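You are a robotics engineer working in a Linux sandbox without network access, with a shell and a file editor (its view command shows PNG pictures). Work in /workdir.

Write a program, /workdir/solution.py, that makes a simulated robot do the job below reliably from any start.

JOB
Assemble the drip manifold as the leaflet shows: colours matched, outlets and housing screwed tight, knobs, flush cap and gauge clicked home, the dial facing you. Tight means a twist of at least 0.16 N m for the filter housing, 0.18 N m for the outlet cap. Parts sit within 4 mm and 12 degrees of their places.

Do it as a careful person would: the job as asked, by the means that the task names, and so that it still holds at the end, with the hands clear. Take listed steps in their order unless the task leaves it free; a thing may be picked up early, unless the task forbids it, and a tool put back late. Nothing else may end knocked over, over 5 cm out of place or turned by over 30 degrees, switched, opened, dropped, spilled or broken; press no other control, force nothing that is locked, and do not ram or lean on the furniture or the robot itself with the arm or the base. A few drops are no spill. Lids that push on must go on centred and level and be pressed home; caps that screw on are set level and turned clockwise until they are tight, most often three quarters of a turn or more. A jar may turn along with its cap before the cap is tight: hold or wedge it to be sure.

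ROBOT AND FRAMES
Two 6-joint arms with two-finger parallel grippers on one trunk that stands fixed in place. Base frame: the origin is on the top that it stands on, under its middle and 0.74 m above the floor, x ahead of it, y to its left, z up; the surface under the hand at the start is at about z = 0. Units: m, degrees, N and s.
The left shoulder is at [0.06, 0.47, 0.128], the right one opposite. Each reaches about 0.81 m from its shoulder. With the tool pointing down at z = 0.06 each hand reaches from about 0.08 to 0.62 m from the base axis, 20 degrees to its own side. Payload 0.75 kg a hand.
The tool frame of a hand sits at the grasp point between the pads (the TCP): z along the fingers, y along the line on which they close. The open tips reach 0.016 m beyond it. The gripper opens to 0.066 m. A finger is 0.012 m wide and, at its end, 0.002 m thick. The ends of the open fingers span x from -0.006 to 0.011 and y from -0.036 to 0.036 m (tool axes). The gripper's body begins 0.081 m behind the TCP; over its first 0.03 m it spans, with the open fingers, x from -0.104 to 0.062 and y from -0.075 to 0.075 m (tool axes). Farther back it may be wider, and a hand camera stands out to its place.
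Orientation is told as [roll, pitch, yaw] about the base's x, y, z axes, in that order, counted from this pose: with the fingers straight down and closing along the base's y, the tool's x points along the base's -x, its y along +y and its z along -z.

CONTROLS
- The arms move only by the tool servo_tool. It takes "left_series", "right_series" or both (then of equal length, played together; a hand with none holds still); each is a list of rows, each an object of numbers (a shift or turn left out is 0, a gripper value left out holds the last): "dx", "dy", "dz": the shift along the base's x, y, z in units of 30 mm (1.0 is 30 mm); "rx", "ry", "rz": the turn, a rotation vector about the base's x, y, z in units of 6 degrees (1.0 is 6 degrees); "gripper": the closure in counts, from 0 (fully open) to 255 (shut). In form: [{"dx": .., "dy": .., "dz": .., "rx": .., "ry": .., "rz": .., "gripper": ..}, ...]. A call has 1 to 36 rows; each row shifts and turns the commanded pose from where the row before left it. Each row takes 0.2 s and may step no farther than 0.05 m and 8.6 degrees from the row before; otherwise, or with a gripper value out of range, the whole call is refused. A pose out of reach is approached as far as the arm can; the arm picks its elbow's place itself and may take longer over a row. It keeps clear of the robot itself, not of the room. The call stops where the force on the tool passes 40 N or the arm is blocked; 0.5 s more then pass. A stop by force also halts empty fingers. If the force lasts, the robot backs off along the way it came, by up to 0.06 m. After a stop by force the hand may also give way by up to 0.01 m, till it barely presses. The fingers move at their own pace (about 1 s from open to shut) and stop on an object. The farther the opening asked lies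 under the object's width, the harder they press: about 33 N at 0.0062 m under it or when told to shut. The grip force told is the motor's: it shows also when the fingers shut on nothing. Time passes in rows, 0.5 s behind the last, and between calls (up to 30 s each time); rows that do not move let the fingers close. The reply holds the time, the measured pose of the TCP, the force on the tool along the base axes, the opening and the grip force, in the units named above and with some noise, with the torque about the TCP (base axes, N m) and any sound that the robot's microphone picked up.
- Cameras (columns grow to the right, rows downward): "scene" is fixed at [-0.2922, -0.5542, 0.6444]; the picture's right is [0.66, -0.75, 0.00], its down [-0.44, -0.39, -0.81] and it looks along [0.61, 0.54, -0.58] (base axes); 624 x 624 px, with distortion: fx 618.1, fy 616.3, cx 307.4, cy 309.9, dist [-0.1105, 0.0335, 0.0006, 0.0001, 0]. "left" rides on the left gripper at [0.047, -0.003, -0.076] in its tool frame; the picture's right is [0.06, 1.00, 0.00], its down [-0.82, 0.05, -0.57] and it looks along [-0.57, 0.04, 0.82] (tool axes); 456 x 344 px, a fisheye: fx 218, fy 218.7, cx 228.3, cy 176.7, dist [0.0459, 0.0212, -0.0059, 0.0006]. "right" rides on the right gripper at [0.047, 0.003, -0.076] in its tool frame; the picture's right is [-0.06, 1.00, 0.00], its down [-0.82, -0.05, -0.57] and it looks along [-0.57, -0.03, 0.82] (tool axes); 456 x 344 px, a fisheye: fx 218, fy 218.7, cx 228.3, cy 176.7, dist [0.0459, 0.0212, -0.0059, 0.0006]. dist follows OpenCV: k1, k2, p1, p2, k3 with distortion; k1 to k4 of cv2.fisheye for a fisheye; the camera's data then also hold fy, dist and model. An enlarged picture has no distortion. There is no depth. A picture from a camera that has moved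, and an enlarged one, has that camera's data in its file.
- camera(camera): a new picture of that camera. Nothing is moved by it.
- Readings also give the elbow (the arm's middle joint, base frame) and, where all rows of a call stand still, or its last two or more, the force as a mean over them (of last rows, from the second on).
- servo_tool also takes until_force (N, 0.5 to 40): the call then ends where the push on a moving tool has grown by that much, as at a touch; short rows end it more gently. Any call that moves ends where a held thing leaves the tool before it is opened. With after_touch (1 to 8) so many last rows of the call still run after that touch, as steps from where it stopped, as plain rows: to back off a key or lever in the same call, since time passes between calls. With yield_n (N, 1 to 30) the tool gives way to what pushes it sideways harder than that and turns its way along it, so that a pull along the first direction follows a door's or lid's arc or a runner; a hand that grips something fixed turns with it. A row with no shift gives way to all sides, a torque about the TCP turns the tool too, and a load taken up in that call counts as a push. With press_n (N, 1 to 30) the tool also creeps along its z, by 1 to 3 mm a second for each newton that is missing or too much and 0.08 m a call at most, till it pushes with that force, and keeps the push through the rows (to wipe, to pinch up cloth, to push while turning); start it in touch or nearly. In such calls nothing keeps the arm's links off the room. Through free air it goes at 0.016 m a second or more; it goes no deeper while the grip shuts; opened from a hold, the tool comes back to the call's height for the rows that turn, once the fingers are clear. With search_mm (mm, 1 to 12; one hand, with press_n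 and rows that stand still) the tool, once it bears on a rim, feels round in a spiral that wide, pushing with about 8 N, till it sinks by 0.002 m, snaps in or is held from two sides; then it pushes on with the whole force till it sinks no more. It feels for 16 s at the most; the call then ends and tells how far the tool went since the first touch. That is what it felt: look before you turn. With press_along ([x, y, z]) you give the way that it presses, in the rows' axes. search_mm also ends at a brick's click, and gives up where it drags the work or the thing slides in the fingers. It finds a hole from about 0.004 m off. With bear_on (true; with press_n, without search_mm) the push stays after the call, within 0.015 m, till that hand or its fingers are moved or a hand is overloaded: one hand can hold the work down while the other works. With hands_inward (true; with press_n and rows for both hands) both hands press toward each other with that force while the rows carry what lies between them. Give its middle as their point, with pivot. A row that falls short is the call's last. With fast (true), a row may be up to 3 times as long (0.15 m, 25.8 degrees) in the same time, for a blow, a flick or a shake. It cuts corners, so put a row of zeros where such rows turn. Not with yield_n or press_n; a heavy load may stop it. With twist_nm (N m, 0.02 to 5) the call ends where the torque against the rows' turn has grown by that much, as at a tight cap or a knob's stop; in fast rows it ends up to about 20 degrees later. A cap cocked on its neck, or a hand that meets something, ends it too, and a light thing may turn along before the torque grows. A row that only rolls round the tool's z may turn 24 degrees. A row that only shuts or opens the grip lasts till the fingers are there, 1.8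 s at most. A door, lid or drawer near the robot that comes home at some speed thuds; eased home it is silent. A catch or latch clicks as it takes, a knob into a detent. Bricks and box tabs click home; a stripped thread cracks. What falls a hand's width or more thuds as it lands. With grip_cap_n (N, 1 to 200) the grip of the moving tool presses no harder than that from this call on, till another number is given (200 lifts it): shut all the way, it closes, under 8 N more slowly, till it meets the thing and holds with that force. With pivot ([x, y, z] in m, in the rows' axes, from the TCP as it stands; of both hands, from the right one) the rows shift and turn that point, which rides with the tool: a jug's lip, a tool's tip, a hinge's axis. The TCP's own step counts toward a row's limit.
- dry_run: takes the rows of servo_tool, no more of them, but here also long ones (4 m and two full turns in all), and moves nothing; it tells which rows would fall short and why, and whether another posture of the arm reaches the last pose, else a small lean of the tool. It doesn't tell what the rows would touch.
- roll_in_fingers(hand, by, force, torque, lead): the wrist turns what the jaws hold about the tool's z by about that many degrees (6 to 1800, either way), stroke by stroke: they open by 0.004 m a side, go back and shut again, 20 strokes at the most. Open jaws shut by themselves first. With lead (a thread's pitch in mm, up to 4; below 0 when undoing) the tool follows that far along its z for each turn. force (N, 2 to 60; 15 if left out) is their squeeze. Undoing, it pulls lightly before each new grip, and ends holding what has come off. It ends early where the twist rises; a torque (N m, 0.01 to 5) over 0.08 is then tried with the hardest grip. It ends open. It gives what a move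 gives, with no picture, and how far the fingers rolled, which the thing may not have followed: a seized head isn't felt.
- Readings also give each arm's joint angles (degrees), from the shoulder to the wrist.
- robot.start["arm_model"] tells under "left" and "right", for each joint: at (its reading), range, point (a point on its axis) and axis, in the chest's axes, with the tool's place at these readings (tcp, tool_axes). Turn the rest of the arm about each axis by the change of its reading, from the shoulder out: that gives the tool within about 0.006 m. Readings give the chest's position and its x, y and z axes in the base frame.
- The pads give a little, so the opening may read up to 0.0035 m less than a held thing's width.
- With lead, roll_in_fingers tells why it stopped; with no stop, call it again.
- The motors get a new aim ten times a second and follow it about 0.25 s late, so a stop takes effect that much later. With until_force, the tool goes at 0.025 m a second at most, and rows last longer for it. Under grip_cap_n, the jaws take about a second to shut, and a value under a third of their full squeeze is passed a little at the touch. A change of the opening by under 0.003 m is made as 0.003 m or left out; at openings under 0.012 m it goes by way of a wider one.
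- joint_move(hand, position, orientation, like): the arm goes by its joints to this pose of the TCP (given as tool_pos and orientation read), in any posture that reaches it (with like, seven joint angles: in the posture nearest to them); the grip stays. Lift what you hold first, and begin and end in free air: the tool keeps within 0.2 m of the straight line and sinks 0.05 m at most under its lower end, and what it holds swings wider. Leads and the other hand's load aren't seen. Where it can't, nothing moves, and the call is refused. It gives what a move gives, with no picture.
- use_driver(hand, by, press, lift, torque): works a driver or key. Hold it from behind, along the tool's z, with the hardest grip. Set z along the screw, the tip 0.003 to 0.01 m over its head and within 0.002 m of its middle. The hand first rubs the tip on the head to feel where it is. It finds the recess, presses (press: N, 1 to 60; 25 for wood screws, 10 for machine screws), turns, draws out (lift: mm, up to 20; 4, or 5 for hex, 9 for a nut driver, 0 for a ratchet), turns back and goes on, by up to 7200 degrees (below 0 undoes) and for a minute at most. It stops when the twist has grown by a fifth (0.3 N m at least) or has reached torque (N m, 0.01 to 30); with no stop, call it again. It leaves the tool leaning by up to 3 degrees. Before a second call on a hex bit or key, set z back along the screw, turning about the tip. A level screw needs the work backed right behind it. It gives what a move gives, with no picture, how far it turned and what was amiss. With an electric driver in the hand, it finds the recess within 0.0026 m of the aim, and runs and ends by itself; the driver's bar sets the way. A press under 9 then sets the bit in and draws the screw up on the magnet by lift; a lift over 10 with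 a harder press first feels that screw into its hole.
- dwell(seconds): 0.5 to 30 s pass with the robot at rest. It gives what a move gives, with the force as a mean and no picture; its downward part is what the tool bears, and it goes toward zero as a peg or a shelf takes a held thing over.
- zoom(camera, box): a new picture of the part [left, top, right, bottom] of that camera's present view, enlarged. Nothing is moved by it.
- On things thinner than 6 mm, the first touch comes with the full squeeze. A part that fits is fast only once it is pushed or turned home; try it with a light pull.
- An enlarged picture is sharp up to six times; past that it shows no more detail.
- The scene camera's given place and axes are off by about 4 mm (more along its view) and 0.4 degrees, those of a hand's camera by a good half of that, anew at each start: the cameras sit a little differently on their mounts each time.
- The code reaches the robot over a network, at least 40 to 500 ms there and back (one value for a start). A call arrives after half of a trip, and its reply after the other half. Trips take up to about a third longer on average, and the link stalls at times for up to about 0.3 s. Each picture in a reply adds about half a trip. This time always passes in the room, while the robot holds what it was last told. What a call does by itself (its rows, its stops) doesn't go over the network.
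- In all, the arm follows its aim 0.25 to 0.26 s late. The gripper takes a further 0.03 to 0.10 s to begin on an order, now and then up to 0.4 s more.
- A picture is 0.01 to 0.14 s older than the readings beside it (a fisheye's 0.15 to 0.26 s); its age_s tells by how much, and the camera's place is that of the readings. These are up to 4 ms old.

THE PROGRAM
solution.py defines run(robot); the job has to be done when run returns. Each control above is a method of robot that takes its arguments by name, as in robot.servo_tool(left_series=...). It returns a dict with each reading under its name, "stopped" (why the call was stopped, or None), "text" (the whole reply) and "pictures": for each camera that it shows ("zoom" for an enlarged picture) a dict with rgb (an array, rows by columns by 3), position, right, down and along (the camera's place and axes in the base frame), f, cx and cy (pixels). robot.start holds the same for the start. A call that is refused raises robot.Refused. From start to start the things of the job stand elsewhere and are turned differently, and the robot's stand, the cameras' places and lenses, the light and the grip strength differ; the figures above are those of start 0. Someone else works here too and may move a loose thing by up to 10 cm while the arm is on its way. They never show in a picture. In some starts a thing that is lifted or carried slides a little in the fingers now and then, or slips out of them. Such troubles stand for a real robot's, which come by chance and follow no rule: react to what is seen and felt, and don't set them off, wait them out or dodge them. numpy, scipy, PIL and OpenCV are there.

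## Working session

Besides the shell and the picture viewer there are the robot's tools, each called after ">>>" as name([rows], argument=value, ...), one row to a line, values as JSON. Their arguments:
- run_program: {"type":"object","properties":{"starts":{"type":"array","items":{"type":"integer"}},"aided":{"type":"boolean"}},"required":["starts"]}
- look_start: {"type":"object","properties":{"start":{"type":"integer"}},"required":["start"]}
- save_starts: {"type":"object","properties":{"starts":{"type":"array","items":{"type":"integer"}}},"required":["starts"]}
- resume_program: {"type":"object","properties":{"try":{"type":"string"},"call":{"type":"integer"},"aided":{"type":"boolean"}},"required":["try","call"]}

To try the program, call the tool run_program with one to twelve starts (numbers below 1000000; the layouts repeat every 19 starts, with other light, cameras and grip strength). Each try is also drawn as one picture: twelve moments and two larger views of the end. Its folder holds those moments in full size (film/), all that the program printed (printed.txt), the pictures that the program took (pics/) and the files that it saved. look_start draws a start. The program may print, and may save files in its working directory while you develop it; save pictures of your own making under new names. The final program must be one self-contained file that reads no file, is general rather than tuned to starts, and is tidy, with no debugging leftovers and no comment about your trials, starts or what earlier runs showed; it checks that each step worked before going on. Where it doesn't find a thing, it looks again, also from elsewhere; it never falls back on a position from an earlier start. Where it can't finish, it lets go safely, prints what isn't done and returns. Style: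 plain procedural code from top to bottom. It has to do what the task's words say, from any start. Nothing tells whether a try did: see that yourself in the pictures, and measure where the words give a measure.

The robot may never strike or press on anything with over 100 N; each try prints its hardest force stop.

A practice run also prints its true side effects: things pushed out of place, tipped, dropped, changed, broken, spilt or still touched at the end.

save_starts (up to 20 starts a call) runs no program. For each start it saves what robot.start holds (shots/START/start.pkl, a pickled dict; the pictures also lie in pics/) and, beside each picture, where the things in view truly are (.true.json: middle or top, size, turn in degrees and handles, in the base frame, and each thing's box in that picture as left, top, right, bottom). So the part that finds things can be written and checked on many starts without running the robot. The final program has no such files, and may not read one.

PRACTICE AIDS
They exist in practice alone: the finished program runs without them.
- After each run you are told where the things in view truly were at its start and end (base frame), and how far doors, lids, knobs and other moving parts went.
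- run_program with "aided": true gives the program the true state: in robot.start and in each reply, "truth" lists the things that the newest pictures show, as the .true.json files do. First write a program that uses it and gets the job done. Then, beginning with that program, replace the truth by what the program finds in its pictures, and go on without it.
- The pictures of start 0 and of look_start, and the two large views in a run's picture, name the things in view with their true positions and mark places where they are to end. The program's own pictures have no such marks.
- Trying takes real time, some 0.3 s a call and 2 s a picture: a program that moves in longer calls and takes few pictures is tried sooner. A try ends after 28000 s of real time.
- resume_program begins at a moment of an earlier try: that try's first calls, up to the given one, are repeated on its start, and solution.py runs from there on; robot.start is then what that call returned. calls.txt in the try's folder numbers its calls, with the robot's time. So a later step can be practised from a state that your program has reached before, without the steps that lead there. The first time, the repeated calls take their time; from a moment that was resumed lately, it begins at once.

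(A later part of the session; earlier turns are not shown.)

```bash
cd /workdir; cat build.py exp/common.py dev/hooks.py dev/off.py; cat dev/t14.py dev/t12.py; cat tmp/sub.py; cat exp/e11.py
```

```text
import sys,glob,re
mode=sys.argv[1]; out=sys.argv[2] if len(sys.argv)>2 and sys.argv[2]!='-' else 'solution.py'
src=''.join(open(f).read().rstrip('\n')+'\n\n' for f in sorted(glob.glob('/workdir/src/s*.py')))
lines=[]
for l in src.split('\n'):
    if l.endswith('#D'):
        if mode=='final': continue
    lines.append(l)
src='\n'.join(lines).rstrip('\n')+'\n'
src=re.sub(r'\n{2,}(# -{20,})',r'\n\n\n\1',src)
if mode!='final':
    src=src.replace("import cv2\n","import sys; sys.path.insert(0,'/workdir/dev')\nfrom hooks import DEV, Rec\nimport cv2\n",1)
    for f in sys.argv[3:]: src+='\n'+open(f).read()
open('/workdir/'+out,'w').write(src)
import pickle, json, glob, os
DEV.Solid=Solid; DEV.Record=Record
def dev_start(): return int(os.getcwd().split('start')[-1].split('_')[0])
def dev_resume(robot,run,call):
    job=Record(**pickle.load(open(glob.glob(f'/workdir/runs/{run:03d}_start{dev_start()}/cp/{call}.pkl')[0],'rb'))); job.robot=Rec(robot,call); return job
def upgrade(job):
    if hasattr(job,'manifold'): job.board.shape=job.manifold; job.board.base=None; job.lost=False; del job.manifold
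    for t in job.things: t.shape=part_shape(t.kind,t.colour)
    return job
def dev_go(robot,run,call):
    job=upgrade(dev_resume(robot,run,call)); new=leaflet_steps(job)
    for p,q in zip(job.places,new):
        q.done,q.thing,q.turned=p.done,p.thing,p.turned
        if p.thing and p.thing.base is job.board: q.frame=p.thing.pose=moved_to(p.frame,q.frame[:3,3])
    job.places=new
    for t in job.things:
        if t.kind=='marker' and t.base and t.base.__dict__.get('kind')=='rack': t.pose=min(RACK_SLOTS,key=lambda x:abs(x[0,3]-t.pose[0,3]))
    return job

def work(job):
    try:
        for k,place in enumerate(job.places):
            if not place.done:
                DEV.checkpoint(job,'STEP %d %s'%(k,place.kind)); fill(job,place)
    except Trouble as trouble: print('Giving up',trouble)
    stand_back(job)
import pickle, numpy as np, cv2, time, os
def mk(*a): return DEV.Solid(*a)
def mr(): return DEV.Record()
class P(pickle.Pickler):
    def reducer_override(s,o): return (mk,tuple(o)) if type(o).__name__=='Solid' else (mr,(),vars(o)) if type(o).__name__=='Record' else NotImplemented
class Dev:
    n=0; on=False; last=None; ims=[]; f=None; rob=None; k=0
    def log(s,*a):
        if not s.on: return
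        if s.f is None: s.f=open('dev.txt','w')
        t=[(np.array2string(np.asarray(x,float),precision=2,suppress_small=True,max_line_width=300) if isinstance(x,(np.ndarray,list)) and np.asarray(x).dtype.kind in 'fi' else f'{x:.2f}' if isinstance(x,float) else str(x)) for x in a]
        s.f.write(f'#{s.calls()} '+' '.join(t)+'\n'); s.f.flush()
    def things(s,job): s.log('things',' '.join(f"{t.colour or ''} {t.kind}{t.pose[:2,3].round(2)}/{np.degrees(np.arccos(np.clip(t.pose[2,2],-1,1))):.0f}/{t.trust:.2f}" for t in job.things if not t.base))
    def state(s,job,arm,tag,*a):
        r=job.reply; h=arm.hand; s.log(tag,*a,'t',r['clock'],'F',np.array(r.get(h+'_mean force',r[h+'_ft_force'])),'T',np.array(r[h+'_wrist_torque']),'open',r[h+'_opening']*1e3,r[h+'_grip_force'])
    def calls(s): return s.n
    def overlay(s,pic,uv,good): pic['_ov']=(uv,good)
    def keep(s,pic): pic.setdefault('_ovs',[]).append(pic.pop('_ov',(np.zeros((0,2)),np.zeros(0,bool))))
    def draw(s,pic):
        if '_ov' in pic: s.keep(pic)
        im=np.clip(pic['rgb'].astype(np.float32)*1.25,0,255).astype(np.uint8)
        for uv,good in pic.get('_ovs',[]):
            for p,g in zip(uv,good):
                if abs(p).max()<2000: cv2.circle(im,(int(round(p[0])),int(round(p[1]))),0 if g else 1,(0,255,0) if g else (255,0,255),-1)
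        return im
    def show(s,pic,tag):
        if not s.on: return
        os.makedirs('ov',exist_ok=True); s.k+=1
        cv2.imwrite(f'ov/{pic.get("_n",0):04d}_{tag.replace(" ","_")}.jpg',s.draw(pic)[...,::-1],[1,88])
    def case(s,job,arm,pic,tag,**kw):
        if not s.on: return
        d={k:v for k,v in vars(job).items() if k!='robot'}; p={k:v for k,v in pic.items() if k not in('rays','sorts','_ovs','_ov','hidden')}; p['soft']={}
        os.makedirs('cases',exist_ok=True); f=open(f'cases/{pic.get("_n",0):04d}_{tag.replace(" ","_")}.pkl','wb'); P(f).dump((d,arm,p,kw)); f.close()
    def checkpoint(s,job,tag):
        if not s.on: return
        d={k:v for k,v in vars(job).items() if k!='robot'}
        os.makedirs('cp',exist_ok=True); f=open(f'cp/{s.n}.pkl','wb'); P(f).dump(d); f.close(); s.log('CHECKPOINT',tag,'t',round(time.time()-s.t0),'cpu',round(time.process_time()))
DEV=Dev(); DEV.t0=time.time()
class Rec:
    def __init__(s,robot,n=0):
        s.r=robot; s.start=robot.start; s.Refused=robot.Refused; s.f=open('log.pkl','wb'); DEV.n=n; DEV.on=True; s._w('start',{},robot.start)
    def _w(s,n,kw,r):
        r=dict(r)
        if 'pictures' in r: r['pictures']={c:{k:(v if k!='rgb' else None) for k,v in p.items()} for c,p in r['pictures'].items()}
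        r.pop('scene',0); r.pop('left',0); r.pop('right',0); r.pop('zoom',0)
        pickle.dump((n,kw,r),s.f); s.f.flush()
    def __getattr__(s,n):
        fn=getattr(s.r,n)
        def g(**kw):
            try: r=fn(**kw)
            except s.Refused as e:
                DEV.log('REFUSED',n,e); raise
            DEV.n+=1; s._w(n,kw,r)
            for p in r.get('pictures',{}).values(): p['_n']=DEV.n
            return r
        return g
import sys; sys.path.insert(0,'/workdir'); sys.path.insert(0,'/workdir/dev')
import pickle, json, glob, time, os
from solution import *
DEV.Solid=Solid; DEV.Record=Record; from types import SimpleNamespace
np.set_printoptions(precision=2,suppress=True,linewidth=220)
def truth(s):
    T={}
    for f in glob.glob(f'/workdir/shots/{s%19}/pics/*.true.json'):
        for t in json.load(open(f))['things']: T[(t['name'],tuple(t['centre']))]=t
    return list(T.values())
class Fake:
    def camera(s,camera): return {'pictures':{camera:s.pic}}
def newjob(start):
    job=SimpleNamespace(robot=Fake(),reply=start,arms=[new_arm(start,h) for h in HANDS],errors=np.zeros(45),things=[])
    job.doubt=np.diag(np.r_[.02,.02,.05,ARM_DOUBT,ARM_DOUBT]**2); job.manifold=manifold_shape(list(COLOURS)); return job
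def trueboard(s):
    m=[t for t in truth(s) if t['name']=='drip manifold'][0]
    return shifted(*m['centre'])@turned(z=(m['yaw']+90)*DEG)@shifted(.012,.022,-.039)
def mont(ims,cols,out):
    h=max(i.shape[0] for i in ims); w=max(i.shape[1] for i in ims); M=np.zeros((h*((len(ims)+cols-1)//cols),w*cols,3),np.uint8)
    for k,i in enumerate(ims): M[k//cols*h:k//cols*h+i.shape[0],k%cols*w:k%cols*w+i.shape[1]]=i
    cv2.imwrite(out,M[...,::-1])
def edge_of_mask(im,pic):
    e=cv2.morphologyEx(pic['hidden'].astype(np.uint8),cv2.MORPH_GRADIENT,np.ones((2,2),np.uint8))>0; im[e]=(255,255,0); return im
def case(f):
    d,arm,pic,kw=pickle.load(open(f,'rb')); job=upgrade(SimpleNamespace(**d)); place_picture(job,arm,pic); return job,arm,pic,kw
def verbose(): DEV.log=lambda *a: print(*[np.round(x,2) if isinstance(x,(float,np.ndarray)) else x for x in a])
def sortim(sorts):
    pal=np.array(list(PALETTE.values())+[(0,0,0),(255,0,255)],float); pal[SORTS.index('white')]=(200,200,200)
    return np.clip(pal[sorts]*1.3,0,255).astype(np.uint8)
from t12 import *
N={'filter screen':'screen','flow insert':'insert','filter housing':'housing','pressure gauge':'gauge','outlet cap':'cap','valve knob':'knob','flush cap':'flush cap'}
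import collections
def report(s,job):
    tr=[t for t in truth(s) if t['name'] in N]; T=trueboard(s)@inv(true_board(job.errors)); out=[]; E=[]
    for t in tr:
        L=[(norm(carry(T,middle_of(job,x))[:2]-t['centre'][:2]),k) for k,x in enumerate(job.things)]; d,k=min(L); x=job.things[k]
        if d>.012 or x.kind!=N[t['name']] or abs(np.arccos(x.pose[2,2])/DEG-t.get('tilt',0))>15: out.append(f"BAD {N[t['name']]} {t['centre'][:2]} nearest {x.kind} d={d*1e3:.0f} tilt {np.arccos(x.pose[2,2])/DEG:.0f} {x.trust:.2f}")
        else: E.append(d*1e3)
    C=collections.Counter(x.kind for x in job.things); want=dict(knob=4,insert=4,cap=4,screen=1,housing=1,gauge=1,stand=1,rack=1,marker=0); want['flush cap']=1
    for k in want:
        if C[k]!=want[k] and not(k=='marker' and C[k]==4): out.append(f'COUNT {k}: '+' '.join(f'{x.colour or ""}{x.pose[:2,3].round(2)}/{np.arccos(x.pose[2,2])/DEG:.0f}/{x.trust:.2f}' for x in job.things if x.kind==k))
    print(s,'err mm mean %.1f max %.1f'%(np.mean(E),max(E)),'min trust %.2f'%min(x.trust for x in job.things),'|',' ; '.join(out))
if __name__=='__main__':
  for s in map(int,sys.argv[1:]):
    V=list(views(s)); job=V[0][0]; job.board=Record(); job.things=[]; t0=time.time()
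    job.fixtures=own_parts(job)+find_leaflet(job,[(a,p) for _,a,p in V]); t1=time.time()
    rack=find_rack(job,[(a,p) for _,a,p in V]); job.things=[rack]+[new_thing('marker',c,shifted(x*MM,0,.005),rack) for x,c in zip((-69,-23,23,69),('blue','green','red','orange'))]
    M=np.array([t['centre'] for t in truth(s) if t['name']=='line marker']); T=trueboard(s)@inv(true_board(job.errors)); print('rack',((T@rack.pose)[:2,3]-M.mean(0)[:2])/MM,round(heading((T@rack.pose)[:,0])/DEG-90-[t['yaw'] for t in truth(s) if t['name']=='line marker'][0],1),round(rack.trust,2),end=' ')
    for _,arm,pic in V: scan(job,arm,pic)
    print('t %.1f %.1f'%(t1-t0,time.time()-t1),end=' '); report(s,job)
from off import *
def views(s,run='027'):
    cp=SimpleNamespace(**pickle.load(open(glob.glob(f'/workdir/runs/{run}_start{s}/cp/*.pkl')[0],'rb'))); cp.board=Record(); cp.things=[]; upgrade(cp)
    for f in sorted(glob.glob(f'/workdir/runs/{run}_start{s}/cases/*view.pkl')):
        d,arm,pic,kw=pickle.load(open(f,'rb')); arm=cp.arms[HANDS.index(arm.hand)]; cp.reply=d['reply']; place_picture(cp,arm,pic); yield cp,arm,pic
if __name__=='__main__':
    ims=[]
    for s in (0,12):
        V=list(views(s))
        for k in (1,3,4,6,8,13): ims.append(DEV.draw(V[k][2]))
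    mont(ims,4,'/workdir/tmp/a.png')
def sub(f,a,b):
    f='/workdir/src/'+f if '/' not in f else f
    s=open(f).read(); assert s.count(a)>=1,(f,a); open(f,'w').write(s.replace(a,b,1))
def func(f,name,new):
    import re
    f='/workdir/src/'+f if '/' not in f else f
    s=open(f).read(); m=re.search(r'^def '+name+r'\(.*?(?=^\S|\Z)',s,re.S|re.M); assert m,name
    m=re.compile(r'^def '+name+r'\(.*?\n(?=\S|\Z)',re.S|re.M).search(s)
    open(f,'w').write(s[:m.start()]+(new.strip('\n')+'\n\n\n' if new else '')+s[m.end():])
def run(robot):
    s=dev_start(); t=robot.start['clock']; print(s,t)
    call={0:{101:53,243:115,273:133},2:{0:53},7:{0:52}}[s]; call=call[min(call,key=lambda k:abs(k-t))]
    job=dev_resume(robot,28,call); P=leaflet_steps(job); arm=[a for a in job.arms if a.held][0]; thing=arm.held
    if call==115:
        place=P[10]; place.thing=thing; z0=tool_pose(job,arm)
        for i in range(30):
            go_round(job,arm,place,4*DEG,0,0.0)
            servo(job,arm,STILL*2)
            DEV.state(job,arm,'more',difference(tool_pose(job,arm),z0)[5]/DEG,job.heard)
            if 'crack' in job.heard: break
        loosen(job,arm,place.base,place.frame); withdraw(job,arm); inspect(job,arm,place); return
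    if s==7:
        stand=[x for x in job.things if x.kind=='stand'][0]; place=new_place(stand,'gauge',None,0,0,5,18,any_yaw=True)
    else: place=P[{(0,53):6,(0,133):0,(2,53):4}[s,call]]
    place.frame=min(place.frames,key=lambda f:norm(difference(pose_of(job,place.base)@f,pose_of(job,thing))[3:]))
    mount(job,arm,place)
```

View /workdir/start0/pics/000_scene.png

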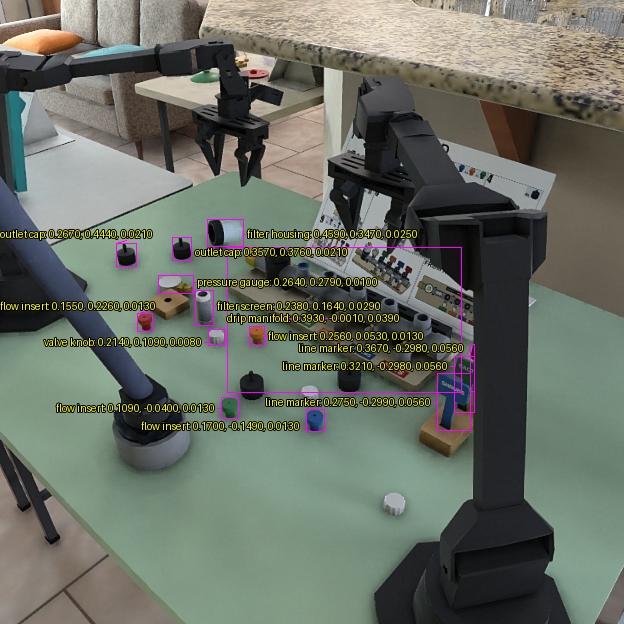

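```bash
cd /workdir; ls runs | tail -40 | tr '\n' ' '; echo; du -sh runs; df -h /workdir | tail -1; ls runs/033_start22/cases | tr '\n' ' '; sed -n 1,80p dev/t22.py
```

```text
018_start0 019_start0 020_start0 021_start0 022_start0 023_start0 024_start0 025_start0 026_start0 027_start0 027_start1 027_start10 027_start12 027_start2 027_start3 027_start4 027_start5 027_start7 027_start8 028_start0 028_start2 028_start3 028_start7 029_start0 030_start2 031_start7 032_start0 032_start1 032_start2 032_start4 033_start22 033_start24 033_start25 033_start26 033_start27 033_start28 033_start29 033_start30 033_start31 033_start32 
3.8G	runs
/dev/vda        252G  5.6G   76G   7% /
0003_view.pkl 0005_view.pkl 0007_view.pkl 0009_view.pkl 0011_view.pkl 0013_view.pkl 0015_view.pkl 0017_view.pkl 0019_view.pkl 0022_view.pkl 0024_view.pkl 0026_view.pkl 0028_view.pkl 0030_view.pkl 0032_view.pkl 0034_view.pkl 0036_view.pkl 0038_view.pkl 0044_markers.pkl 0047_hover_knob.pkl 0048_look_knob.pkl 0052_hover_knob.pkl 0053_look_knob.pkl 0057_hover_knob.pkl 0058_look_knob.pkl 0060_look_knob.pkl 0063_hand_knob.pkl 0067_hand_knob.pkl 0075_check_knob.pkl 0079_hover_knob.pkl 0080_look_knob.pkl 0084_hover_knob.pkl 0085_look_knob.pkl 0087_look_knob.pkl 0090_hand_knob.pkl 0094_hand_knob.pkl 0103_check_knob.pkl 0106_hover_knob.pkl 0107_look_knob.pkl 0109_look_knob.pkl 0112_hand_knob.pkl 0116_hand_knob.pkl 0125_check_knob.pkl 0128_hover_knob.pkl 0129_look_knob.pkl 0131_look_knob.pkl 0134_hand_knob.pkl 0138_hand_knob.pkl 0145_check_knob.pkl 0149_hover_insert.pkl 0150_look_insert.pkl 0152_look_insert.pkl 0155_hand_insert.pkl 0159_hand_insert.pkl 0167_check_insert.pkl 0170_hover_insert.pkl 0171_look_insert.pkl 0173_look_insert.pkl 0176_hand_insert.pkl 0178_hand_insert.pkl 0186_hover_insert.pkl 0187_look_insert.pkl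 0189_look_insert.pkl 0192_hand_insert.pkl 0196_hand_insert.pkl 0206_check_insert.pkl 0209_hover_insert.pkl 0210_look_insert.pkl 0212_look_insert.pkl 0215_hand_insert.pkl 0219_hand_insert.pkl 0228_check_insert.pkl 0231_hover_insert.pkl 0232_look_insert.pkl 0234_look_insert.pkl 0237_hand_insert.pkl 0241_hand_insert.pkl 0248_check_insert.pkl 0252_hover_cap.pkl 0253_look_cap.pkl 0255_look_cap.pkl 0257_look_cap.pkl 0259_look_cap.pkl 0263_hand_cap.pkl 0267_hand_cap.pkl 0340_check_cap.pkl 0344_hover_cap.pkl 0345_look_cap.pkl 0347_look_cap.pkl 0350_hand_cap.pkl 0354_hand_cap.pkl 0444_check_cap.pkl 0447_hover_cap.pkl 0448_look_cap.pkl 0450_look_cap.pkl 0453_hand_cap.pkl 0457_hand_cap.pkl 0509_check_cap.pkl 0513_hover_cap.pkl 0514_look_cap.pkl 0516_look_cap.pkl 0519_hand_cap.pkl 0521_hand_cap.pkl 0529_hover_cap.pkl 0530_look_cap.pkl 0532_look_cap.pkl 0535_hand_cap.pkl 0539_hand_cap.pkl 0584_check_cap.pkl 0588_hover_screen.pkl 0589_look_screen.pkl 0591_look_screen.pkl 0594_hand_screen.pkl 0598_hand_screen.pkl 0605_check_screen.pkl 0608_hover_housing.pkl 0609_look_housing.pkl 0611_look_housing.pkl 0614_hand_housing.pkl 0616_hand_housing.pkl 0623_hover_housing.pkl 0624_look_housing.pkl 0626_look_housing.pkl 0629_hand_housing.pkl 0631_hand_housing.pkl 0638_hover_housing.pkl 0639_look_housing.pkl 0641_look_housing.pkl 0643_look_housing.pkl 0646_hand_housing.pkl 0650_hand_housing.pkl 0652_hand_housing.pkl 0686_check_housing.pkl 0689_hover_flush_cap.pkl 0690_look_flush_cap.pkl 0692_look_flush_cap.pkl 0695_hand_flush_cap.pkl 0699_hand_flush_cap.pkl 0707_check_flush_cap.pkl 0711_hover_gauge.pkl 0712_look_gauge.pkl 0714_look_gauge.pkl 0717_hand_gauge.pkl 0721_hand_gauge.pkl 0731_hand_gauge.pkl 0743_hand_gauge.pkl 0752_check_gauge.pkl 0756_hover_gauge.pkl 0757_look_gauge.pkl 0759_look_gauge.pkl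 0761_look_gauge.pkl 0767_check_gauge.pkl 0771_hover_marker.pkl 0772_look_marker.pkl 0774_look_marker.pkl 0777_hand_marker.pkl 0781_hand_marker.pkl 0791_check_marker.pkl 0794_hover_marker.pkl 0795_look_marker.pkl 0797_look_marker.pkl 0800_hand_marker.pkl 0804_hand_marker.pkl 0814_check_marker.pkl 0817_hover_marker.pkl 0818_look_marker.pkl 0820_look_marker.pkl 0823_hand_marker.pkl 0827_hand_marker.pkl 0835_check_marker.pkl 0837_check_marker.pkl 0841_hover_marker.pkl 0842_look_marker.pkl 0844_look_marker.pkl 0850_check_marker.pkl 0853_hover_marker.pkl 0854_look_marker.pkl 0856_look_marker.pkl 0859_hand_marker.pkl 0863_hand_marker.pkl 0873_check_marker.pkl from off import *
import solution, random
SH={'knob':(lambda p,c:[rod(WHITE,p[0],0,5,'b'),rod(WHITE,p[3],5,13,'s'),rod(WHITE,p[2],13,p[1],'t')],[12.8,15,11.8,12.4]),
'insert':(lambda p,c:[rod(c,p[0],0,p[1],'bs'),rod(c,p[2],p[1],p[3],'tbs'),rod(BLACK,p[4],p[3],p[3]+.05,'t')],[7.7,16,12.5,25,2]),
'cap':(lambda p,c:[rod(BLACK,p[0],p[4],p[1],'tbs'),rod(BLACK,p[2],p[1],p[3],'ts')],[18,23,3.5,42,0]),
'screen':(lambda p,c:[rod(WHITE,p[0],0,p[1],'tbs'),rod(GREY,p[2],p[1],p[3],'s'),rod(WHITE,p[0],p[3],p[4],'tbs'),rod(BLACK,p[5],p[4],p[4]+.05,'t')],[12.6,7.5,12.3,50.5,58,8.5]),
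'housing':(lambda p,c:[rod(BLACK,p[0],0,p[1],'tbs'),rod(CLEAR,p[2],p[1],p[3],'ts'),rod(CLEAR,p[4],p[3],p[5],'ts')],[26.7,18,23,59.5,4.9,69.5]),
'flush_cap':(lambda p,c:[rod(BRASS,p[0],0,5,'b'),rod(BRASS,p[3],5,13,'s'),rod(BRASS,p[2],13,p[1],'t')],[11,15,11,11])}
SEAT={'knob':46.7,'insert':62.5,'cap':68,'screen':58,'housing':62.4,'flush_cap':121}
for kind in sys.argv[1:]:
    make,p=SH[kind]; p=np.array(p,float); C=[]; random.seed(0)
    for tag,n in (('look',8),('check',8),('hand',8)):
        fs=sorted(glob.glob(f'/workdir/runs/032_*/cases/*_{tag}_{kind}.pkl')); random.shuffle(fs); k=0
        for f in fs:
            job,arm,pic,kw=case(f); t=arm.held or job.things[kw['i']]; pose=pose_of(job,t); back=backdrop_for(job,t)
            if tag=='check': pose=shifted(z=SEAT[kind]*MM-pose[2,3])@pose; d=spread((.3,.3,.3),.05)
            elif tag=='hand':
                t.pose=moved_to(inv(arm.grasp),t.pose[:3,3]); pose=pose_of(job,t); d=spread((2,1,2),.3)
            elif t.base: continue
            else: pose=resting(t.shape,pose); d=spread((3,3,.7),(.2,.2,.01 if is_on_end(t) else 5),inv(pose)@shifted(*middle_of(job,t)))
            fit=find_shape(pic,t.shape,pose,back,d)
            if fit.match>.35: C.append((pic,pose,[s for s in back if norm(s.frame[:2,3]-pose[:2,3])<.09 or abs(s.frame).max()>.1 and s.frame[2,3]<.035],d,fit.pose,COLOURS.get(t.colour))); k+=1
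            if k==n: break
    def score(p):
        tot=0
        for pic,pose,back,d,g,c in C:
            sh=make(p,c); fit=fit_shape(pic,sh,pose,back,d,(5,3),g); e=visible_edges(pic,sh,fit.pose,back,3)
            if len(e.points)<10: continue
            o,cl=seek_edges(pic,pixels_of(pic,carry(fit.pose,e.points)),e,5)
            tot+=(cl/(1+(o/1.3)**2)).sum()/(cl.sum()+5)-.003*fit.twist@inv(d)@fit.twist
        return tot/len(C)
    best=score(p); print(kind,len(C),p,round(best,3),flush=True)
    for st in (1,.5,.25):
        for i in range(len(p)):
            for sg in (1,-1):
                while True:
                    q=p.copy(); q[i]+=sg*st*(.6 if p[i]<13 and p[i]>0 else 1); v=score(q)
                    if v<=best+.001: break
                    p,best=q,v
    print('   ->',p,round(best,3),flush=True)
```

```bash
cd /workdir; for s in 22 31; do echo == $s; grep -n -A400 'STEP 16' runs/033_start$s/dev.txt | cut -c1-190 | head -150; done
```

```text
== 22
584:#768 CHECKPOINT STEP 16 marker t 3528 cpu 54
585-#768 TAKE green marker right [ 0.29 -0.36  0.  ] cost 14.37 tilts 37.46 37.50 room 12.00 t 1809.20
586-#772 look 0.68 miss [ -4.37   2.89 -55.63] [-0.51  0.04  0.53]
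587-#774 look 0.74 miss [-0.09 -0.02 -1.52] [ 0.16  0.18 -0.15]
588-#775 shut t 1826.40 F [-0.81 -1.53  4.37] T [0.07 0.14 0.17] open 2.70 33.20
589-#777 in hand [-0.41 -0.68  0.86  0.16 -1.96  0.05] match 0.93 87
590-#779 board right match 0.85 177 surprise 0.65 move [ 0.5  -0.04 -0.28] [-0.01 -0.03  0.01]
591-#779 CHECKPOINT over marker t 3567 cpu 55
592-#781 board right match 0.72 249 surprise 1.21 move [-0.14 -0.27  0.52] [-0.07  0.05 -0.01]
593-#781 in hand [-0.88 -0.72  0.66  0.01 -1.35  0.08] match 0.94 142
594-#781 line up [-0.21 -1.24  2.3 ]
595-#782 line up [-1.39 -0.53  2.4 ]
596-#783 line up [0.16 0.16 5.42]
597-#784 dip [ 0.13  0.03 23.51] aim 22.22 t 1847.80 F [4.6 2.8 5.7] T [-0.17  0.19  0.16] open 2.70 32.80
598-#785 dip [-0.79  0.4  22.87] aim 18.22 t 1849.20 F [-13.7 -11.6   1.4] T [ 0.21 -0.22 -0.16] open 2.70 32.90
599-#786 scribbled [-1.91  0.88 17.76] t 1856.80 F [-4.  -3.2  1.4] T [-0.03  0.01  0.12] open 2.90 32.90
600-#787 dip [-1.69  0.63 14.63] aim 12.22 t 1858.30 F [-13.  -10.2  -0.9] T [ 0.18 -0.15  0.03] open 2.90 33.00
601-#788 dip [-1.55  0.09  9.5 ] aim 6.22 t 1860.00 F [0.8 0.8 4.5] T [0.12 0.05 0.09] open 2.90 33.70
602-#788 sunk [-1.55  0.09  9.5 ] t 1860.00 F [0.8 0.8 4.5] T [0.12 0.05 0.09] open 2.90 33.70
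603-#791 board right match 0.67 296 surprise 3.17 move [-1.14  1.98 -1.04] [ 0.02 -0.26 -0.37]
604-#791 check 0.97 113 [-0.08  0.01 -0.98 -0.07 -0.28  0.35]
605-#792 CHECKPOINT STEP 17 marker t 3635 cpu 55
606-#792 TAKE orange marker right [ 0.38 -0.35  0.  ] cost 5.88 tilts 22.21 22.50 room 12.00 t 1865.40
607-#795 look 0.78 miss [  1.71  -1.05 -56.97] [-0.    0.2   0.32]
608-#797 look 0.71 miss [-0.45  1.09 -0.72] [-0.34 -0.14 -0.04]
609-#798 shut t 1875.80 F [-2.11 -0.45  2.25] T [ 0.06 -0.05  0.  ] open 2.70 33.00
610-#800 in hand [-1.87 -0.57 -0.45  0.24 -1.24 -0.14] match 0.94 85
611-#802 board right match 0.80 234 surprise 2.20 move [ 1.34 -1.32 -0.54] [-0.08 -0.11  0.09]
612-#802 CHECKPOINT over marker t 3663 cpu 56
613-#804 board right match 0.67 264 surprise 1.53 move [-0.01 -0.63  0.58] [ 0.01 -0.02 -0.02]
614-#804 in hand [-0.36 -0.55 -1.8   0.1  -1.81 -0.1 ] match 0.92 137
615-#804 line up [-2.88  1.01  1.69]
616-#805 line up [ 0.36 -0.52  4.36]
617-#806 dip [-1.45 -0.66 23.29] aim 21.80 t 1891.30 F [-7.5 -6.4  1.9] T [-0.13 -0.08 -0.02] open 2.70 33.20
618-#807 dip [-1.43 -0.22 23.26] aim 17.80 t 1892.90 F [-17.7 -15.8  -0.8] T [ 0.18 -0.21 -0.05] open 2.70 33.30
619-#808 scribbled [-1.2  -0.15 16.59] t 1900.40 F [-6.8 -6.1 -1. ] T [ 0.16 -0.25  0.  ] open 2.90 32.80
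620-#809 dip [-0.92 -0.16 15.49] aim 11.80 t 1902.00 F [5.5 3.  5.2] T [0.01 0.07 0.09] open 2.90 32.90
621-#810 scribbled [-1.98 -3.45  7.95] t 1909.60 F [ 1.3 -2.3  2.6] T [-0.15  0.14  0.08] open 2.90 33.00
622-#811 sunk [-1.32 -3.49  5.05] t 1911.10 F [-3.1 -4.   1.8] T [ 0.03 -0.28 -0.02] open 2.90 33.00
623-#814 board right match 0.69 427 surprise 1.23 move [ 0.22 -0.13  0.29] [-0.    0.14  0.15]
624-#814 check 0.91 103 [-0.11 -0.05 -1.37  0.2   0.2  -0.55]
625-#815 CHECKPOINT STEP 18 marker t 3747 cpu 56
626-#815 TAKE blue marker right [ 0.24 -0.36  0.01] cost 1.48 tilts 7.76 7.50 room 12.00 t 1916.50
627-#818 look 0.70 miss [  0.09   2.13 -56.66] [0.22 1.53 1.08]
628-#820 look 0.71 miss [-0.79  0.88 -0.47] [ 0.07 -0.27 -0.48]
629-#821 shut t 1927.80 F [0.55 0.63 6.08] T [-0.16  0.15  0.03] open 2.70 33.10
630-#823 in hand [-0.37 -0.92 -0.34  0.05 -0.79  0.89] match 0.95 83
631-#825 board right match 0.74 205 surprise 1.10 move [ 0.47 -0.82 -0.21] [-0.05 -0.06  0.06]
632-#825 CHECKPOINT over marker t 3776 cpu 56
633-#827 board right match 0.59 181 surprise 1.37 move [-0.14 -0.26  0.69] [0.02 0.02 0.02]
634-#827 in hand [-1.4  -1.04 -1.38  0.05 -0.04  0.88] match 0.96 148
635-#827 line up [-0.58 -0.66  0.74]
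636-#828 dip [-0.66 -0.09 24.76] aim 21.54 t 1941.50 F [-16.1 -12.7  -3.3] T [ 0.25 -0.39 -0.08] open 2.70 33.00
637-#829 scribbled [-1.67 -1.46 17.28] t 1949.20 F [-12.  -10.1  -6.4] T [ 0.28 -0.55 -0.06] open 2.90 32.30
638-#830 dip [-1.99 -1.39 11.85] aim 14.28 t 1951.00 F [-9.7 -9.7 -1.4] T [ 0.08 -0.07  0.02] open 2.90 33.20
639-#831 dip [-1.59 -1.55  7.77] aim 8.28 t 1952.50 F [2.3 1.7 4.3] T [-0.03  0.12  0.01] open 2.90 33.20
640-#832 sunk [-2.5  -1.78  3.05] t 1954.10 F [ 0.3 -0.9  3.6] T [-0.04 -0.08 -0.01] open 2.90 33.40
641-#835 board right match 0.53 333 surprise 0.45 move [ 0.05  0.29 -0.07] [ 0.01  0.05 -0.02]
642-#835 check 0.70 50 [ 0.27 -0.03  5.39  0.16  1.56  2.18]
643-#837 board right match 0.61 435 surprise 0.75 move [-0.21  0.04  0.19] [ 0.03  0.06 -0.05]
644-#837 check 0.85 63 [ 0.34 -0.22  8.85  0.95  1.78  0.77]
645-#837 TROUBLE the marker is not home
646-#837 CHECKPOINT trouble t 3838 cpu 57
647-#839 TAKE blue marker right [ 0.46 -0.1   0.03] cost 0.70 tilts 7.50 7.50 room 12.00 t 1963.70
648-#841 board right match 0.69 341 surprise 1.01 move [ 0.39 -0.55 -0.13] [-0.05 -0.05  0.  ]
649-#842 board right match 0.61 436 surprise 1.87 move [-0.4   0.24  0.18] [0.04 0.09 0.01]
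650-#842 look 0.00 miss [ -0.76   2.03 -61.8 ] [-0.08 -0.04  0.53]
651-#844 board right match 0.55 304 surprise 0.65 move [-0.23 -0.09  0.11] [ 0.02 -0.01  0.06]
652-#844 look 0.00 miss [ 1.63 -0.92 -0.64] [ 0.02  0.1  -0.21]
653-#845 shut t 1973.00 F [-7.07 -6.4   0.67] T [0.11 0.02 0.02] open 2.90 33.00
654-#846 turned [ 0.1   0.1  -0.01] t 1974.90 F [-14.31 -11.88  -0.04] T [ 0.28 -0.34 -0.03] open 2.90 33.00
655-#847 sunk [-0.59  0.18  8.69] t 1976.20 F [ 0.7 -0.6  6.6] T [-0.13 -0.33 -0.03] open 2.70 33.50
656-#850 board right match 0.59 388 surprise 0.30 move [0.17 0.04 0.03] [ 0.    0.02 -0.04]
657-#850 check 0.84 54 [-0.36 -0.09  0.12  0.42 -2.07 -0.11]
658-#851 CHECKPOINT STEP 19 marker t 3873 cpu 58
659-#851 TAKE red marker right [ 0.33 -0.35  0.  ] cost 0.99 tilts 6.26 0.00 room 12.00 t 1981.40
660-#854 look 0.66 miss [ -1.66  -1.22 -59.06] [ 0.09 -0.87  0.55]
661-#856 look 0.68 miss [1.21 0.21 0.34] [-0.09 -0.37 -0.32]
662-#857 shut t 1992.00 F [3.58 0.33 6.94] T [-0.14  0.27  0.08] open 2.70 33.00
663-#859 in hand [-1.04 -0.8  -2.39  0.02 -1.18  0.29] match 0.85 63
664-#861 board right match 0.75 159 surprise 0.85 move [-0.28 -0.51 -0.2 ] [-0.03 -0.02  0.09]
665-#861 CHECKPOINT over marker t 3897 cpu 58
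666-#863 board right match 0.57 145 surprise 1.35 move [-0.42  0.31  0.19] [-0.01  0.04 -0.08]
667-#863 in hand [-0.09 -0.84 -3.   -0.14 -0.91  0.31] match 0.72 104
668-#863 line up [-0.87 -1.17  7.79]
669-#864 line up [-0.04 -1.21  4.09]
670-#865 line up [0.21 0.92 5.61]
671-#866 dip [-0.98 -0.11 21.65] aim 22.41 t 2011.80 F [1.4 1.4 5.7] T [-0.11  0.15  0.02] open 2.70 33.40
672-#867 dip [-0.98 -0.11 21.25] aim 18.41 t 2013.10 F [ 0.8 -0.9  6.8] T [-0.12  0.18  0.03] open 2.70 32.90
673-#868 dip [-0.72 -0.26 20.89] aim 14.41 t 2014.50 F [-5.1 -5.9  8.7] T [-0.09  0.    0.  ] open 2.70 33.70
674-#869 scribbled [-2.22 -2.61  9.78] t 2022.00 F [-4.3 -4.  -1.5] T [ 0.   -0.33  0.04] open 2.90 32.80
675-#870 sunk [-2.72 -2.49  3.64] t 2023.70 F [-11.3 -10.8  -2.9] T [ 0.3  -0.4   0.01] open 2.90 33.30
676-#873 board right match 0.61 283 surprise 0.22 move [-0.1   0.06 -0.07] [ 0.   -0.03 -0.02]
677-#873 check 0.89 103 [-0.01 -0.12 -1.07  0.57  0.   -0.18]
== 31
632:#791 CHECKPOINT STEP 16 marker t 3024 cpu 70
633-#791 TAKE green marker right [ 0.31 -0.37  0.  ] cost 9.71 tilts 30.23 30.00 room 12.00 t 1438.80
634-#794 look 0.54 miss [ 11.72  -2.48 -56.46] [2.06 0.52 5.01]
635-#796 look 0.53 miss [1.32 0.48 3.64] [-0.37  0.99  1.3 ]
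636-#798 look 0.51 miss [0.4  0.24 0.86] [-0.58  0.66 -1.23]
637-#799 shut t 1449.50 F [-1.43  0.    3.62] T [-0.19 -0.15 -0.08] open 2.90 29.00
638-#801 in hand [-1.72  0.68 -1.93  0.44 -0.24  1.28] match 0.90 81
639-#803 board right match 0.22 46 surprise 1.04 move [-1.72 -0.22  0.04] [-0.    0.01 -0.21]
640-#803 board right match 0.70 148 surprise 5.34 move [-16.61   0.75  -0.11] [-0.01  0.02 -6.96]
641-#803 CHECKPOINT over marker t 3058 cpu 71
642-#805 board right match 0.71 243 surprise 3.59 move [-0.16 -1.47  1.19] [ 0.02  0.04 -1.33]
643-#805 in hand [-1.09  0.79 -2.9   0.47 -0.34  1.26] match 0.93 138
644-#805 line up [1.08 3.52 5.66]
645-#806 line up [-3.49 -1.34  0.49]
646-#807 line up [2.2 0.5 9.2]
647-#809 board right match 0.72 251 surprise 1.30 move [-0.27  0.01  0.43] [-0.02  0.06 -0.04]
648-#809 in hand [-0.79  1.01 -4.07  0.68 -0.51  1.18] match 0.91 139
649-#809 line up [1.45 0.27 6.23]
650-#810 dip [-0.88  0.29 22.25] aim 23.03 t 1468.00 F [-1.4 -0.9  4.3] T [-0.23  0.08  0.11] open 2.90 29.50
651-#811 dip [-1.6   0.63 18.75] aim 19.03 t 1469.00 F [-10.8  -7.4  -0.8] T [ 0.3  -0.23 -0.05] open 2.90 28.60
652-#812 dip [-1.49  0.37 16.16] aim 15.03 t 1469.90 F [-2.1 -0.8  3.2] T [ 0.03 -0.05  0.05] open 2.90 28.40
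653-#813 dip [-2.04  0.44 10.27] aim 9.03 t 1471.10 F [-4.1 -1.4  2. ] T [ 0.27 -0.37 -0.09] open 2.90 28.70
654-#814 sunk [-2.54  0.27  7.07] t 1472.00 F [0.1 1.8 4.1] T [ 0.13 -0.09  0.04] open 2.90 29.10
655-#817 board right match 0.81 368 surprise 1.20 move [ 0.29 -0.22 -0.01] [-0.02  0.07 -0.39]
656-#817 check 0.88 105 [-0.08  0.01 -1.37 -0.05  0.11 -0.06]
657-#818 CHECKPOINT STEP 17 marker t 3104 cpu 71
658-#818 TAKE orange marker right [ 0.23 -0.37  0.01] cost 1.21 tilts 6.45 0.00 room 12.00 t 1476.40
659-#820 TROUBLE the marker is not where it was
660-#820 CHECKPOINT trouble t 3109 cpu 71
661-#822 TAKE orange marker right [ 0.25 -0.37  0.01] cost 1.24 tilts 6.45 0.00 room 12.00 t 1482.30
662-#824 TROUBLE the marker is not where it was
663-#824 CHECKPOINT trouble t 3115 cpu 72
664-#826 TAKE orange marker right [ 0.28 -0.37  0.01] cost 1.27 tilts 6.45 0.00 room 12.00 t 1486.70
665-#829 look 0.42 miss [ -7.75  -3.75 -58.61] [ 0.57 -2.06  0.85]
666-#831 look 0.38 miss [-2.03 -3.31  0.36] [ 0.59 -1.35  0.05]
667-#833 look 0.40 miss [ 0.01 -0.46 -1.73] [ 0.4  -0.01  0.1 ]
668-#834 shut t 1495.20 F [0.76 0.35 5.58] T [-0.03  0.17  0.  ] open 2.90 29.00
669-#836 slid? 0.30 0.54 35
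670-#836 in hand [-2.19  4.52  0.41  0.05  0.56  0.46] match 0.30 25
671-#838 board right match 0.68 186 surprise 0.58 move [-0.04  0.37 -0.24] [ 0.02 -0.04 -0.06]
672-#838 CHECKPOINT over marker t 3144 cpu 72
673-#840 board right match 0.44 135 surprise 2.14 move [-0.62  0.38  0.65] [-0.02 -0.01  0.1 ]
674-#840 in hand [-2.86  4.74  0.63  0.02  0.18  0.43] match 0.46 62
675-#840 line up [0.12 3.8  2.67]
676-#841 line up [ 0.38 -0.86  2.46]
677-#842 dip [ 0.72 -0.28 26.88] aim 21.80 t 1507.70 F [12.6  9.2 14.7] T [-0.18  0.28  0.01] open 2.90 29.00
678-#843 scribbled [-0.47  0.66 26.76] t 1514.90 F [-5.7 -4.5  4.4] T [ 0.11 -0.01 -0.02] open 2.90 29.90
679-#844 scribbled [ 0.11  1.08 26.47] t 1522.10 F [-7.6 -5.2  2.5] T [ 0.23 -0.23  0.01] open 2.90 29.10
680-#845 scribbled [-1.18  1.05 25.96] t 1529.20 F [13.  10.3 15.9] T [-0.36  0.44  0.02] open 2.90 29.00
681-#849 board right match 0.57 149 surprise 1.30 move [-1.07  0.55  0.59] [-0.02  0.02  0.04]
682-#849 in hand [-2.1   4.83  0.94 -0.41 -0.93  0.35] match 0.52 76
683-#849 line up [ 0.11 -1.75  0.66]
684-#850 line up [0.79 0.13 5.95]
685-#851 dip [-0.93  0.43 25.26] aim 22.75 t 1537.70 F [-1.  -0.7  6.1] T [0.  0.1 0. ] open 2.90 29.00
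686-#852 dip [-0.83  0.53 25.26] aim 18.75 t 1538.60 F [ 9.   6.9 14.9] T [-0.21  0.25  0.04] open 2.90 29.10
687-#853 scribbled [-1.1   1.05 24.86] t 1545.80 F [ 4.5  2.9 11.3] T [-0.17  0.29  0.03] open 2.90 29.70
688-#854 scribbled [-1.44  1.23 24.57] t 1553.10 F [-12.1 -11.4   2.5] T [ 0.15 -0.08  0.02] open 2.90 29.00
689-#855 scribbled [-2.08  3.32 24.28] t 1560.30 F [-15.4 -12.   -0.7] T [ 0.27 -0.34 -0.03] open 2.90 28.60
690-#856 searched [ 0.21  9.09 21.99] t 1577.40 F [ 1.45  0.38 13.96] T [-0.39 -0.01 -0.03] open 2.90 29.00
691-#857 dip [ 1.73 11.06 21.81] aim 17.99 t 1578.40 F [10.9  5.2 25.2] T [-0.62  0.29 -0.01] open 2.90 28.60
692-#861 board right match 0.52 148 surprise 0.84 move [ 0.1  -0.12  0.4 ] [-0.    0.02  0.14]
693-#861 in hand [-3.24  4.69  1.22 -0.19 -0.41  0.34] match 0.46 53
694-#861 line up [-0.   -0.72  2.19]
695-#862 dip [-2.39 -0.2  21.92] aim 21.80 t 1584.70 F [-10.7  -9.2  -2.4] T [ 0.14 -0.11  0.01] open 2.90 29.20
696-#863 dip [-2.13 -0.23 21.52] aim 17.80 t 1585.60 F [14.5 12.4 15.8] T [-0.24  0.35 -0.01] open 2.90 28.80
697-#864 scribbled [-5.59 -0.85 15.17] t 1592.80 F [-16.4 -14.9  -6.1] T [ 0.21 -0.12  0.  ] open 2.90 28.90
698-#865 dip [-5.53 -0.87 11.98] aim 11.80 t 1594.00 F [-2.2 -1.   2.4] T [-0.16  0.22 -0.03] open 2.90 29.00
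699-#866 dip [-6.21 -1.08  6.53] aim 5.80 t 1595.10 F [-9.2 -7.6  0.2] T [-0.03 -0.01 -0.05] open 2.90 29.20
700-#867 sunk [-6.98 -1.08  1.58] t 1596.10 F [-13.1 -11.2  -2. ] T [ 0.1  -0.1  -0.03] open 2.90 28.60
701-#870 board right match 0.55 341 surprise 0.58 move [ 0.12 -0.46  0.08] [ 0.02  0.01 -0.19]
702-#870 check 0.64 63 [ 0.35 -0.09 11.47  0.49  1.72  0.09]
703-#872 board right match 0.59 376 surprise 1.42 move [-0.39  0.33  0.45] [0.03 0.1  0.06]
704-#872 check 0.32 24 [  0.02   0.     4.9   -0.03   0.29 -12.15]
705-#872 TROUBLE the marker is not home
706-#872 CHECKPOINT trouble t 3428 cpu 73
707-#874 TAKE orange marker right [ 0.47 -0.12  0.02] cost 0.72 tilts 0.00 0.00 room 12.00 t 1602.60
708-#876 board right match 0.68 232 surprise 0.58 move [ 0.28 -0.15 -0.22] [-0.01 -0.03  0.01]
709-#877 board right match 0.65 392 surprise 1.99 move [-0.32  0.49  0.14] [0.05 0.07 0.01]
710-#877 look 0.00 miss [  2.76  -0.44 -65.27] [-0.6   0.49 -0.28]
711-#879 board right match 0.57 275 surprise 1.99 move [-0.9   0.24 -0.34] [0.05 0.08 0.02]
712-#879 look 0.00 miss [0.44 0.18 0.45] [ 0.33 -0.22 -0.16]
713-#880 shut t 1609.10 F [-6.94 -6.75  0.78] T [ 0.1  -0.14  0.01] open 3.00 28.80
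714-#881 turned [ 0.1  -0.02 -0.02] t 1610.20 F [-15.4  -14.01  -3.17] T [ 0.22 -0.27  0.02] open 3.00 29.10
715-#882 sunk [0.02 0.62 4.9 ] t 1611.20 F [ 1.  -1.   7.4] T [-0.27  0.22  0.04] open 2.90 28.70
716-#885 board right match 0.56 269 surprise 1.32 move [ 1.02 -0.25  0.34] [-0.02 -0.05 -0.07]
717-#885 check 0.41 41 [-0.27 -0.04  4.02  0.22 -1.24 -0.62]
718-#887 board right match 0.60 373 surprise 1.31 move [-0.38  0.5   0.33] [0.04 0.05 0.03]
719-#887 check 0.45 48 [-0.31  0.01  5.04 -0.04 -1.37 -0.73]
720-#887 TROUBLE the marker is not home
721-#887 CHECKPOINT trouble t 3460 cpu 74
722-#889 TAKE orange marker right [ 0.47 -0.12  0.02] cost 0.73 tilts 0.00 0.00 room 12.00 t 1618.00
723-#891 board right match 0.70 256 surprise 0.55 move [ 0.04 -0.34 -0.12] [-0.03 -0.02  0.03]
724-#892 board right match 0.68 409 surprise 2.03 move [-0.37  0.4   0.29] [0.05 0.06 0.01]
725-#892 look 0.00 miss [  1.59   1.37 -71.03] [-0.48  0.57  0.21]
726-#894 board right match 0.58 279 surprise 1.43 move [-0.7  -0.21 -0.16] [ 0.   -0.02  0.06]
727-#894 look 0.00 miss [ 1.63 -0.79  1.3 ] [-0.09 -0.04 -0.07]
728-#895 shut t 1624.60 F [-4.59 -4.55  1.11] T [-0.01 -0.05  0.02] open 3.00 28.60
729-#896 turned [ 0.   -0.   -0.02] t 1625.80 F [-5.39 -5.56  1.06] T [ 0.03 -0.11  0.03] open 3.00 29.30
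730-#897 sunk [-1.28 -0.    4.64] t 1626.70 F [-13.9 -13.6  -0.3] T [ 0.23 -0.26 -0.07] open 2.90 29.50
731-#900 board right match 0.57 300 surprise 1.33 move [ 0.32 -0.03  0.42] [-0.    0.02 -0.09]
732-#900 check 0.67 53 [ 0.05  0.03  0.01 -0.11  0.55 -2.53]
733-#901 CHECKPOINT STEP 18 marker t 3491 cpu 75
734-#901 TAKE blue marker right [ 0.32 -0.38  0.01] cost 1.22 tilts 4.23 0.00 room 12.00 t 1630.60
735-#904 look 0.33 miss [ -2.97   1.94 -57.49] [-0.73 -2.06  0.78]
736-#906 look 0.35 miss [-1.5  -2.91 -0.23] [ 0.58 -1.03 -0.95]
737-#908 look 0.32 miss [-1.02 -0.5  -0.25] [ 0.13 -1.05  0.03]
738-#909 shut t 1641.00 F [ 0.4  -0.04  4.3 ] T [ 0.11 -0.13 -0.01] open 0.00 22.80
739-#909 TROUBLE the fingers did not get hold of the marker
740-#909 CHECKPOINT trouble t 3508 cpu 75
741-#911 TAKE blue marker right [ 0.32 -0.38  0.01] cost 1.13 tilts 1.90 0.00 room 12.00 t 1643.80
742-#914 look 0.40 miss [  2.1    1.92 -54.94] [ 0.09 -0.01 -0.05]
743-#916 look 0.36 miss [-3.09 -1.48 -1.14] [ 0.24 -2.   -0.16]
744-#918 look 0.36 miss [-3.28 -0.4  -0.6 ] [-0.24 -1.09 -0.67]
745-#920 look 0.34 miss [-1.8  -0.42 -0.36] [ 0.02 -1.52 -0.58]
746-#921 shut t 1654.70 F [ 2.31 -0.29  4.9 ] T [-0.13  0.23  0.04] open 0.00 22.30
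747-#921 TROUBLE the fingers did not get hold of the marker
748-#921 CHECKPOINT trouble t 3528 cpu 76
749-#923 TAKE blue marker right [ 0.32 -0.38  0.01] cost 1.13 tilts 4.03 0.00 room 12.00 t 1657.70
750-#926 look 0.36 miss [  3.85   0.29 -53.31] [0.84 0.37 0.45]
751-#928 look 0.33 miss [-2.19 -1.98 -1.5 ] [ 0.29 -1.53 -0.92]
752-#930 look 0.30 miss [ 0.15 -0.32 -0.11] [-0.31  0.03  0.03]
753-#931 shut t 1666.10 F [0.82 0.2  5.67] T [-0.09  0.24  0.02] open 0.00 22.60
754-#931 TROUBLE the fingers did not get hold of the marker
755-#931 CHECKPOINT trouble t 3544 cpu 77
756-#935 board right match 0.93 163 surprise 1.16 move [0.11 0.93 0.86] [ 0.12  0.01 -0.02]
757-#935 things  rack[ 0.34 -0.38]/7/1.79  stand[0.28 0.2 ]/0/1.04 orange marker[ 0.5  -0.45]/90/0.82  gauge[0.61 0.4 ]/90/0.60  gauge[0.35 0.56]/90/0.87
758-#937 board right match 0.63 104 surprise 0.95 move [-0.46  0.47  0.45] [ 0.05  0.05 -0.01]
759-#937 things  rack[ 0.34 -0.38]/7/1.79  stand[0.28 0.2 ]/0/1.04 orange marker[ 0.5  -0.45]/90/0.82  gauge[0.61 0.4 ]/90/0.60  gauge[0.35 0.56]/90/0.87
760-#939 board right match 0.86 83 surprise 0.26 move [ 0.22 -0.04  0.1 ] [ 0.   -0.02 -0.01]
761-#939 things  rack[ 0.34 -0.38]/7/1.79  stand[0.28 0.2 ]/0/1.04 orange marker[ 0.5  -0.45]/90/0.82  gauge[0.61 0.4 ]/90/0.60  gauge[0.35 0.56]/90/0.87
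762-#941 board right match 0.73 288 surprise 0.49 move [-0.19 -0.18 -0.22] [-0.04  0.04  0.02]
763-#941 things  rack[ 0.34 -0.38]/7/1.79  stand[0.28 0.2 ]/0/1.04 orange marker[ 0.5  -0.45]/90/0.82  gauge[0.61 0.4 ]/90/0.60  gauge[0.35 0.56]/90/0.87 red insert[ 0.39 -0.42]/0/0.65
764-#943 board right match 0.66 312 surprise 0.61 move [-0.17 -0.2  -0.32] [-0.04  0.04 -0.02]
765-#943 things  rack[ 0.34 -0.38]/7/1.79  stand[0.28 0.2 ]/0/1.04 orange marker[ 0.5  -0.45]/90/0.82  gauge[0.61 0.4 ]/90/0.60  gauge[0.35 0.56]/90/0.87 red insert[ 0.39 -0.42]/0/0.65
766-#945 board right match 0.79 385 surprise 0.82 move [-0.66 -0.19  0.02] [-0.02  0.05  0.01]
767-#945 things  rack[ 0.34 -0.38]/7/1.79  stand[0.28 0.2 ]/0/1.04 orange marker[ 0.5  -0.45]/90/0.82  gauge[0.61 0.4 ]/90/0.60  gauge[0.35 0.56]/90/0.87 red insert[ 0.39 -0.42]/0/0.65
768-#947 board right match 0.82 389 surprise 1.21 move [-0.16 -0.61 -0.7 ] [-0.06  0.06 -0.06]
769-#947 things  rack[ 0.34 -0.38]/7/1.79  stand[0.28 0.2 ]/0/1.04 orange marker[ 0.5  -0.45]/90/0.82  gauge[0.61 0.4 ]/90/0.60  gauge[0.35 0.56]/90/0.87 red insert[ 0.39 -0.42]/0/0.65
770-#949 board right match 0.74 394 surprise 0.55 move [-0.17 -0.18 -0.12] [-0.04  0.04  0.05]
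771-#949 things  rack[ 0.34 -0.38]/7/1.79  stand[0.28 0.2 ]/0/1.04 orange marker[ 0.5  -0.45]/90/0.82  gauge[0.61 0.4 ]/90/0.60  gauge[0.35 0.56]/90/0.87 red insert[ 0.39 -0.42]/0/0.65 orang
772-#951 board right match 0.74 260 surprise 2.00 move [-1.04  0.1  -1.14] [-0.01  0.2   0.01]
773-#951 things  rack[ 0.34 -0.38]/7/1.79  stand[0.28 0.2 ]/0/1.04 orange marker[ 0.5  -0.45]/90/0.82  gauge[0.61 0.4 ]/90/0.60  gauge[0.35 0.56]/90/0.87 red insert[ 0.39 -0.42]/0/0.65 orang
774-#953 board right match 0.93 192 surprise 1.06 move [-0.35 -0.96 -0.3 ] [-0.1   0.03 -0.05]
775-#953 things  rack[ 0.34 -0.38]/7/1.79  stand[0.28 0.2 ]/0/1.04 orange marker[ 0.5  -0.45]/90/0.82  gauge[0.61 0.4 ]/90/0.60  gauge[0.35 0.56]/90/0.87 red insert[ 0.39 -0.42]/0/0.65 orang
776-#955 board right match 0.88 359 surprise 0.68 move [-0.08 -0.07 -0.39] [-0.04  0.04  0.05]
777-#955 things  rack[ 0.34 -0.38]/7/1.79  stand[0.28 0.2 ]/0/1.04 orange marker[ 0.5  -0.45]/90/0.82  gauge[0.61 0.4 ]/90/0.60  gauge[0.35 0.56]/90/0.87 red insert[ 0.39 -0.42]/0/0.65 orang
778-#957 board right match 0.81 298 surprise 0.79 move [-0.37 -0.4  -0.16] [-0.05  0.04 -0.01]
779-#957 things  rack[ 0.34 -0.38]/7/1.79  stand[0.28 0.2 ]/0/1.04 orange marker[ 0.5  -0.45]/90/0.82  gauge[0.61 0.4 ]/90/0.60  gauge[0.35 0.56]/90/0.87 red insert[ 0.39 -0.42]/0/0.65 orang
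780-#960 board left match 0.83 307 surprise 1.03 move [-0.25 -0.81 -0.23] [-0.02  0.01 -0.08]
781-#960 things  rack[ 0.34 -0.38]/7/1.79  stand[0.28 0.2 ]/0/1.04 orange marker[ 0.5  -0.45]/90/0.82  gauge[0.61 0.4 ]/90/0.60  gauge[0.35 0.56]/90/0.87 red insert[ 0.39 -0.42]/0/0.65 orang
```

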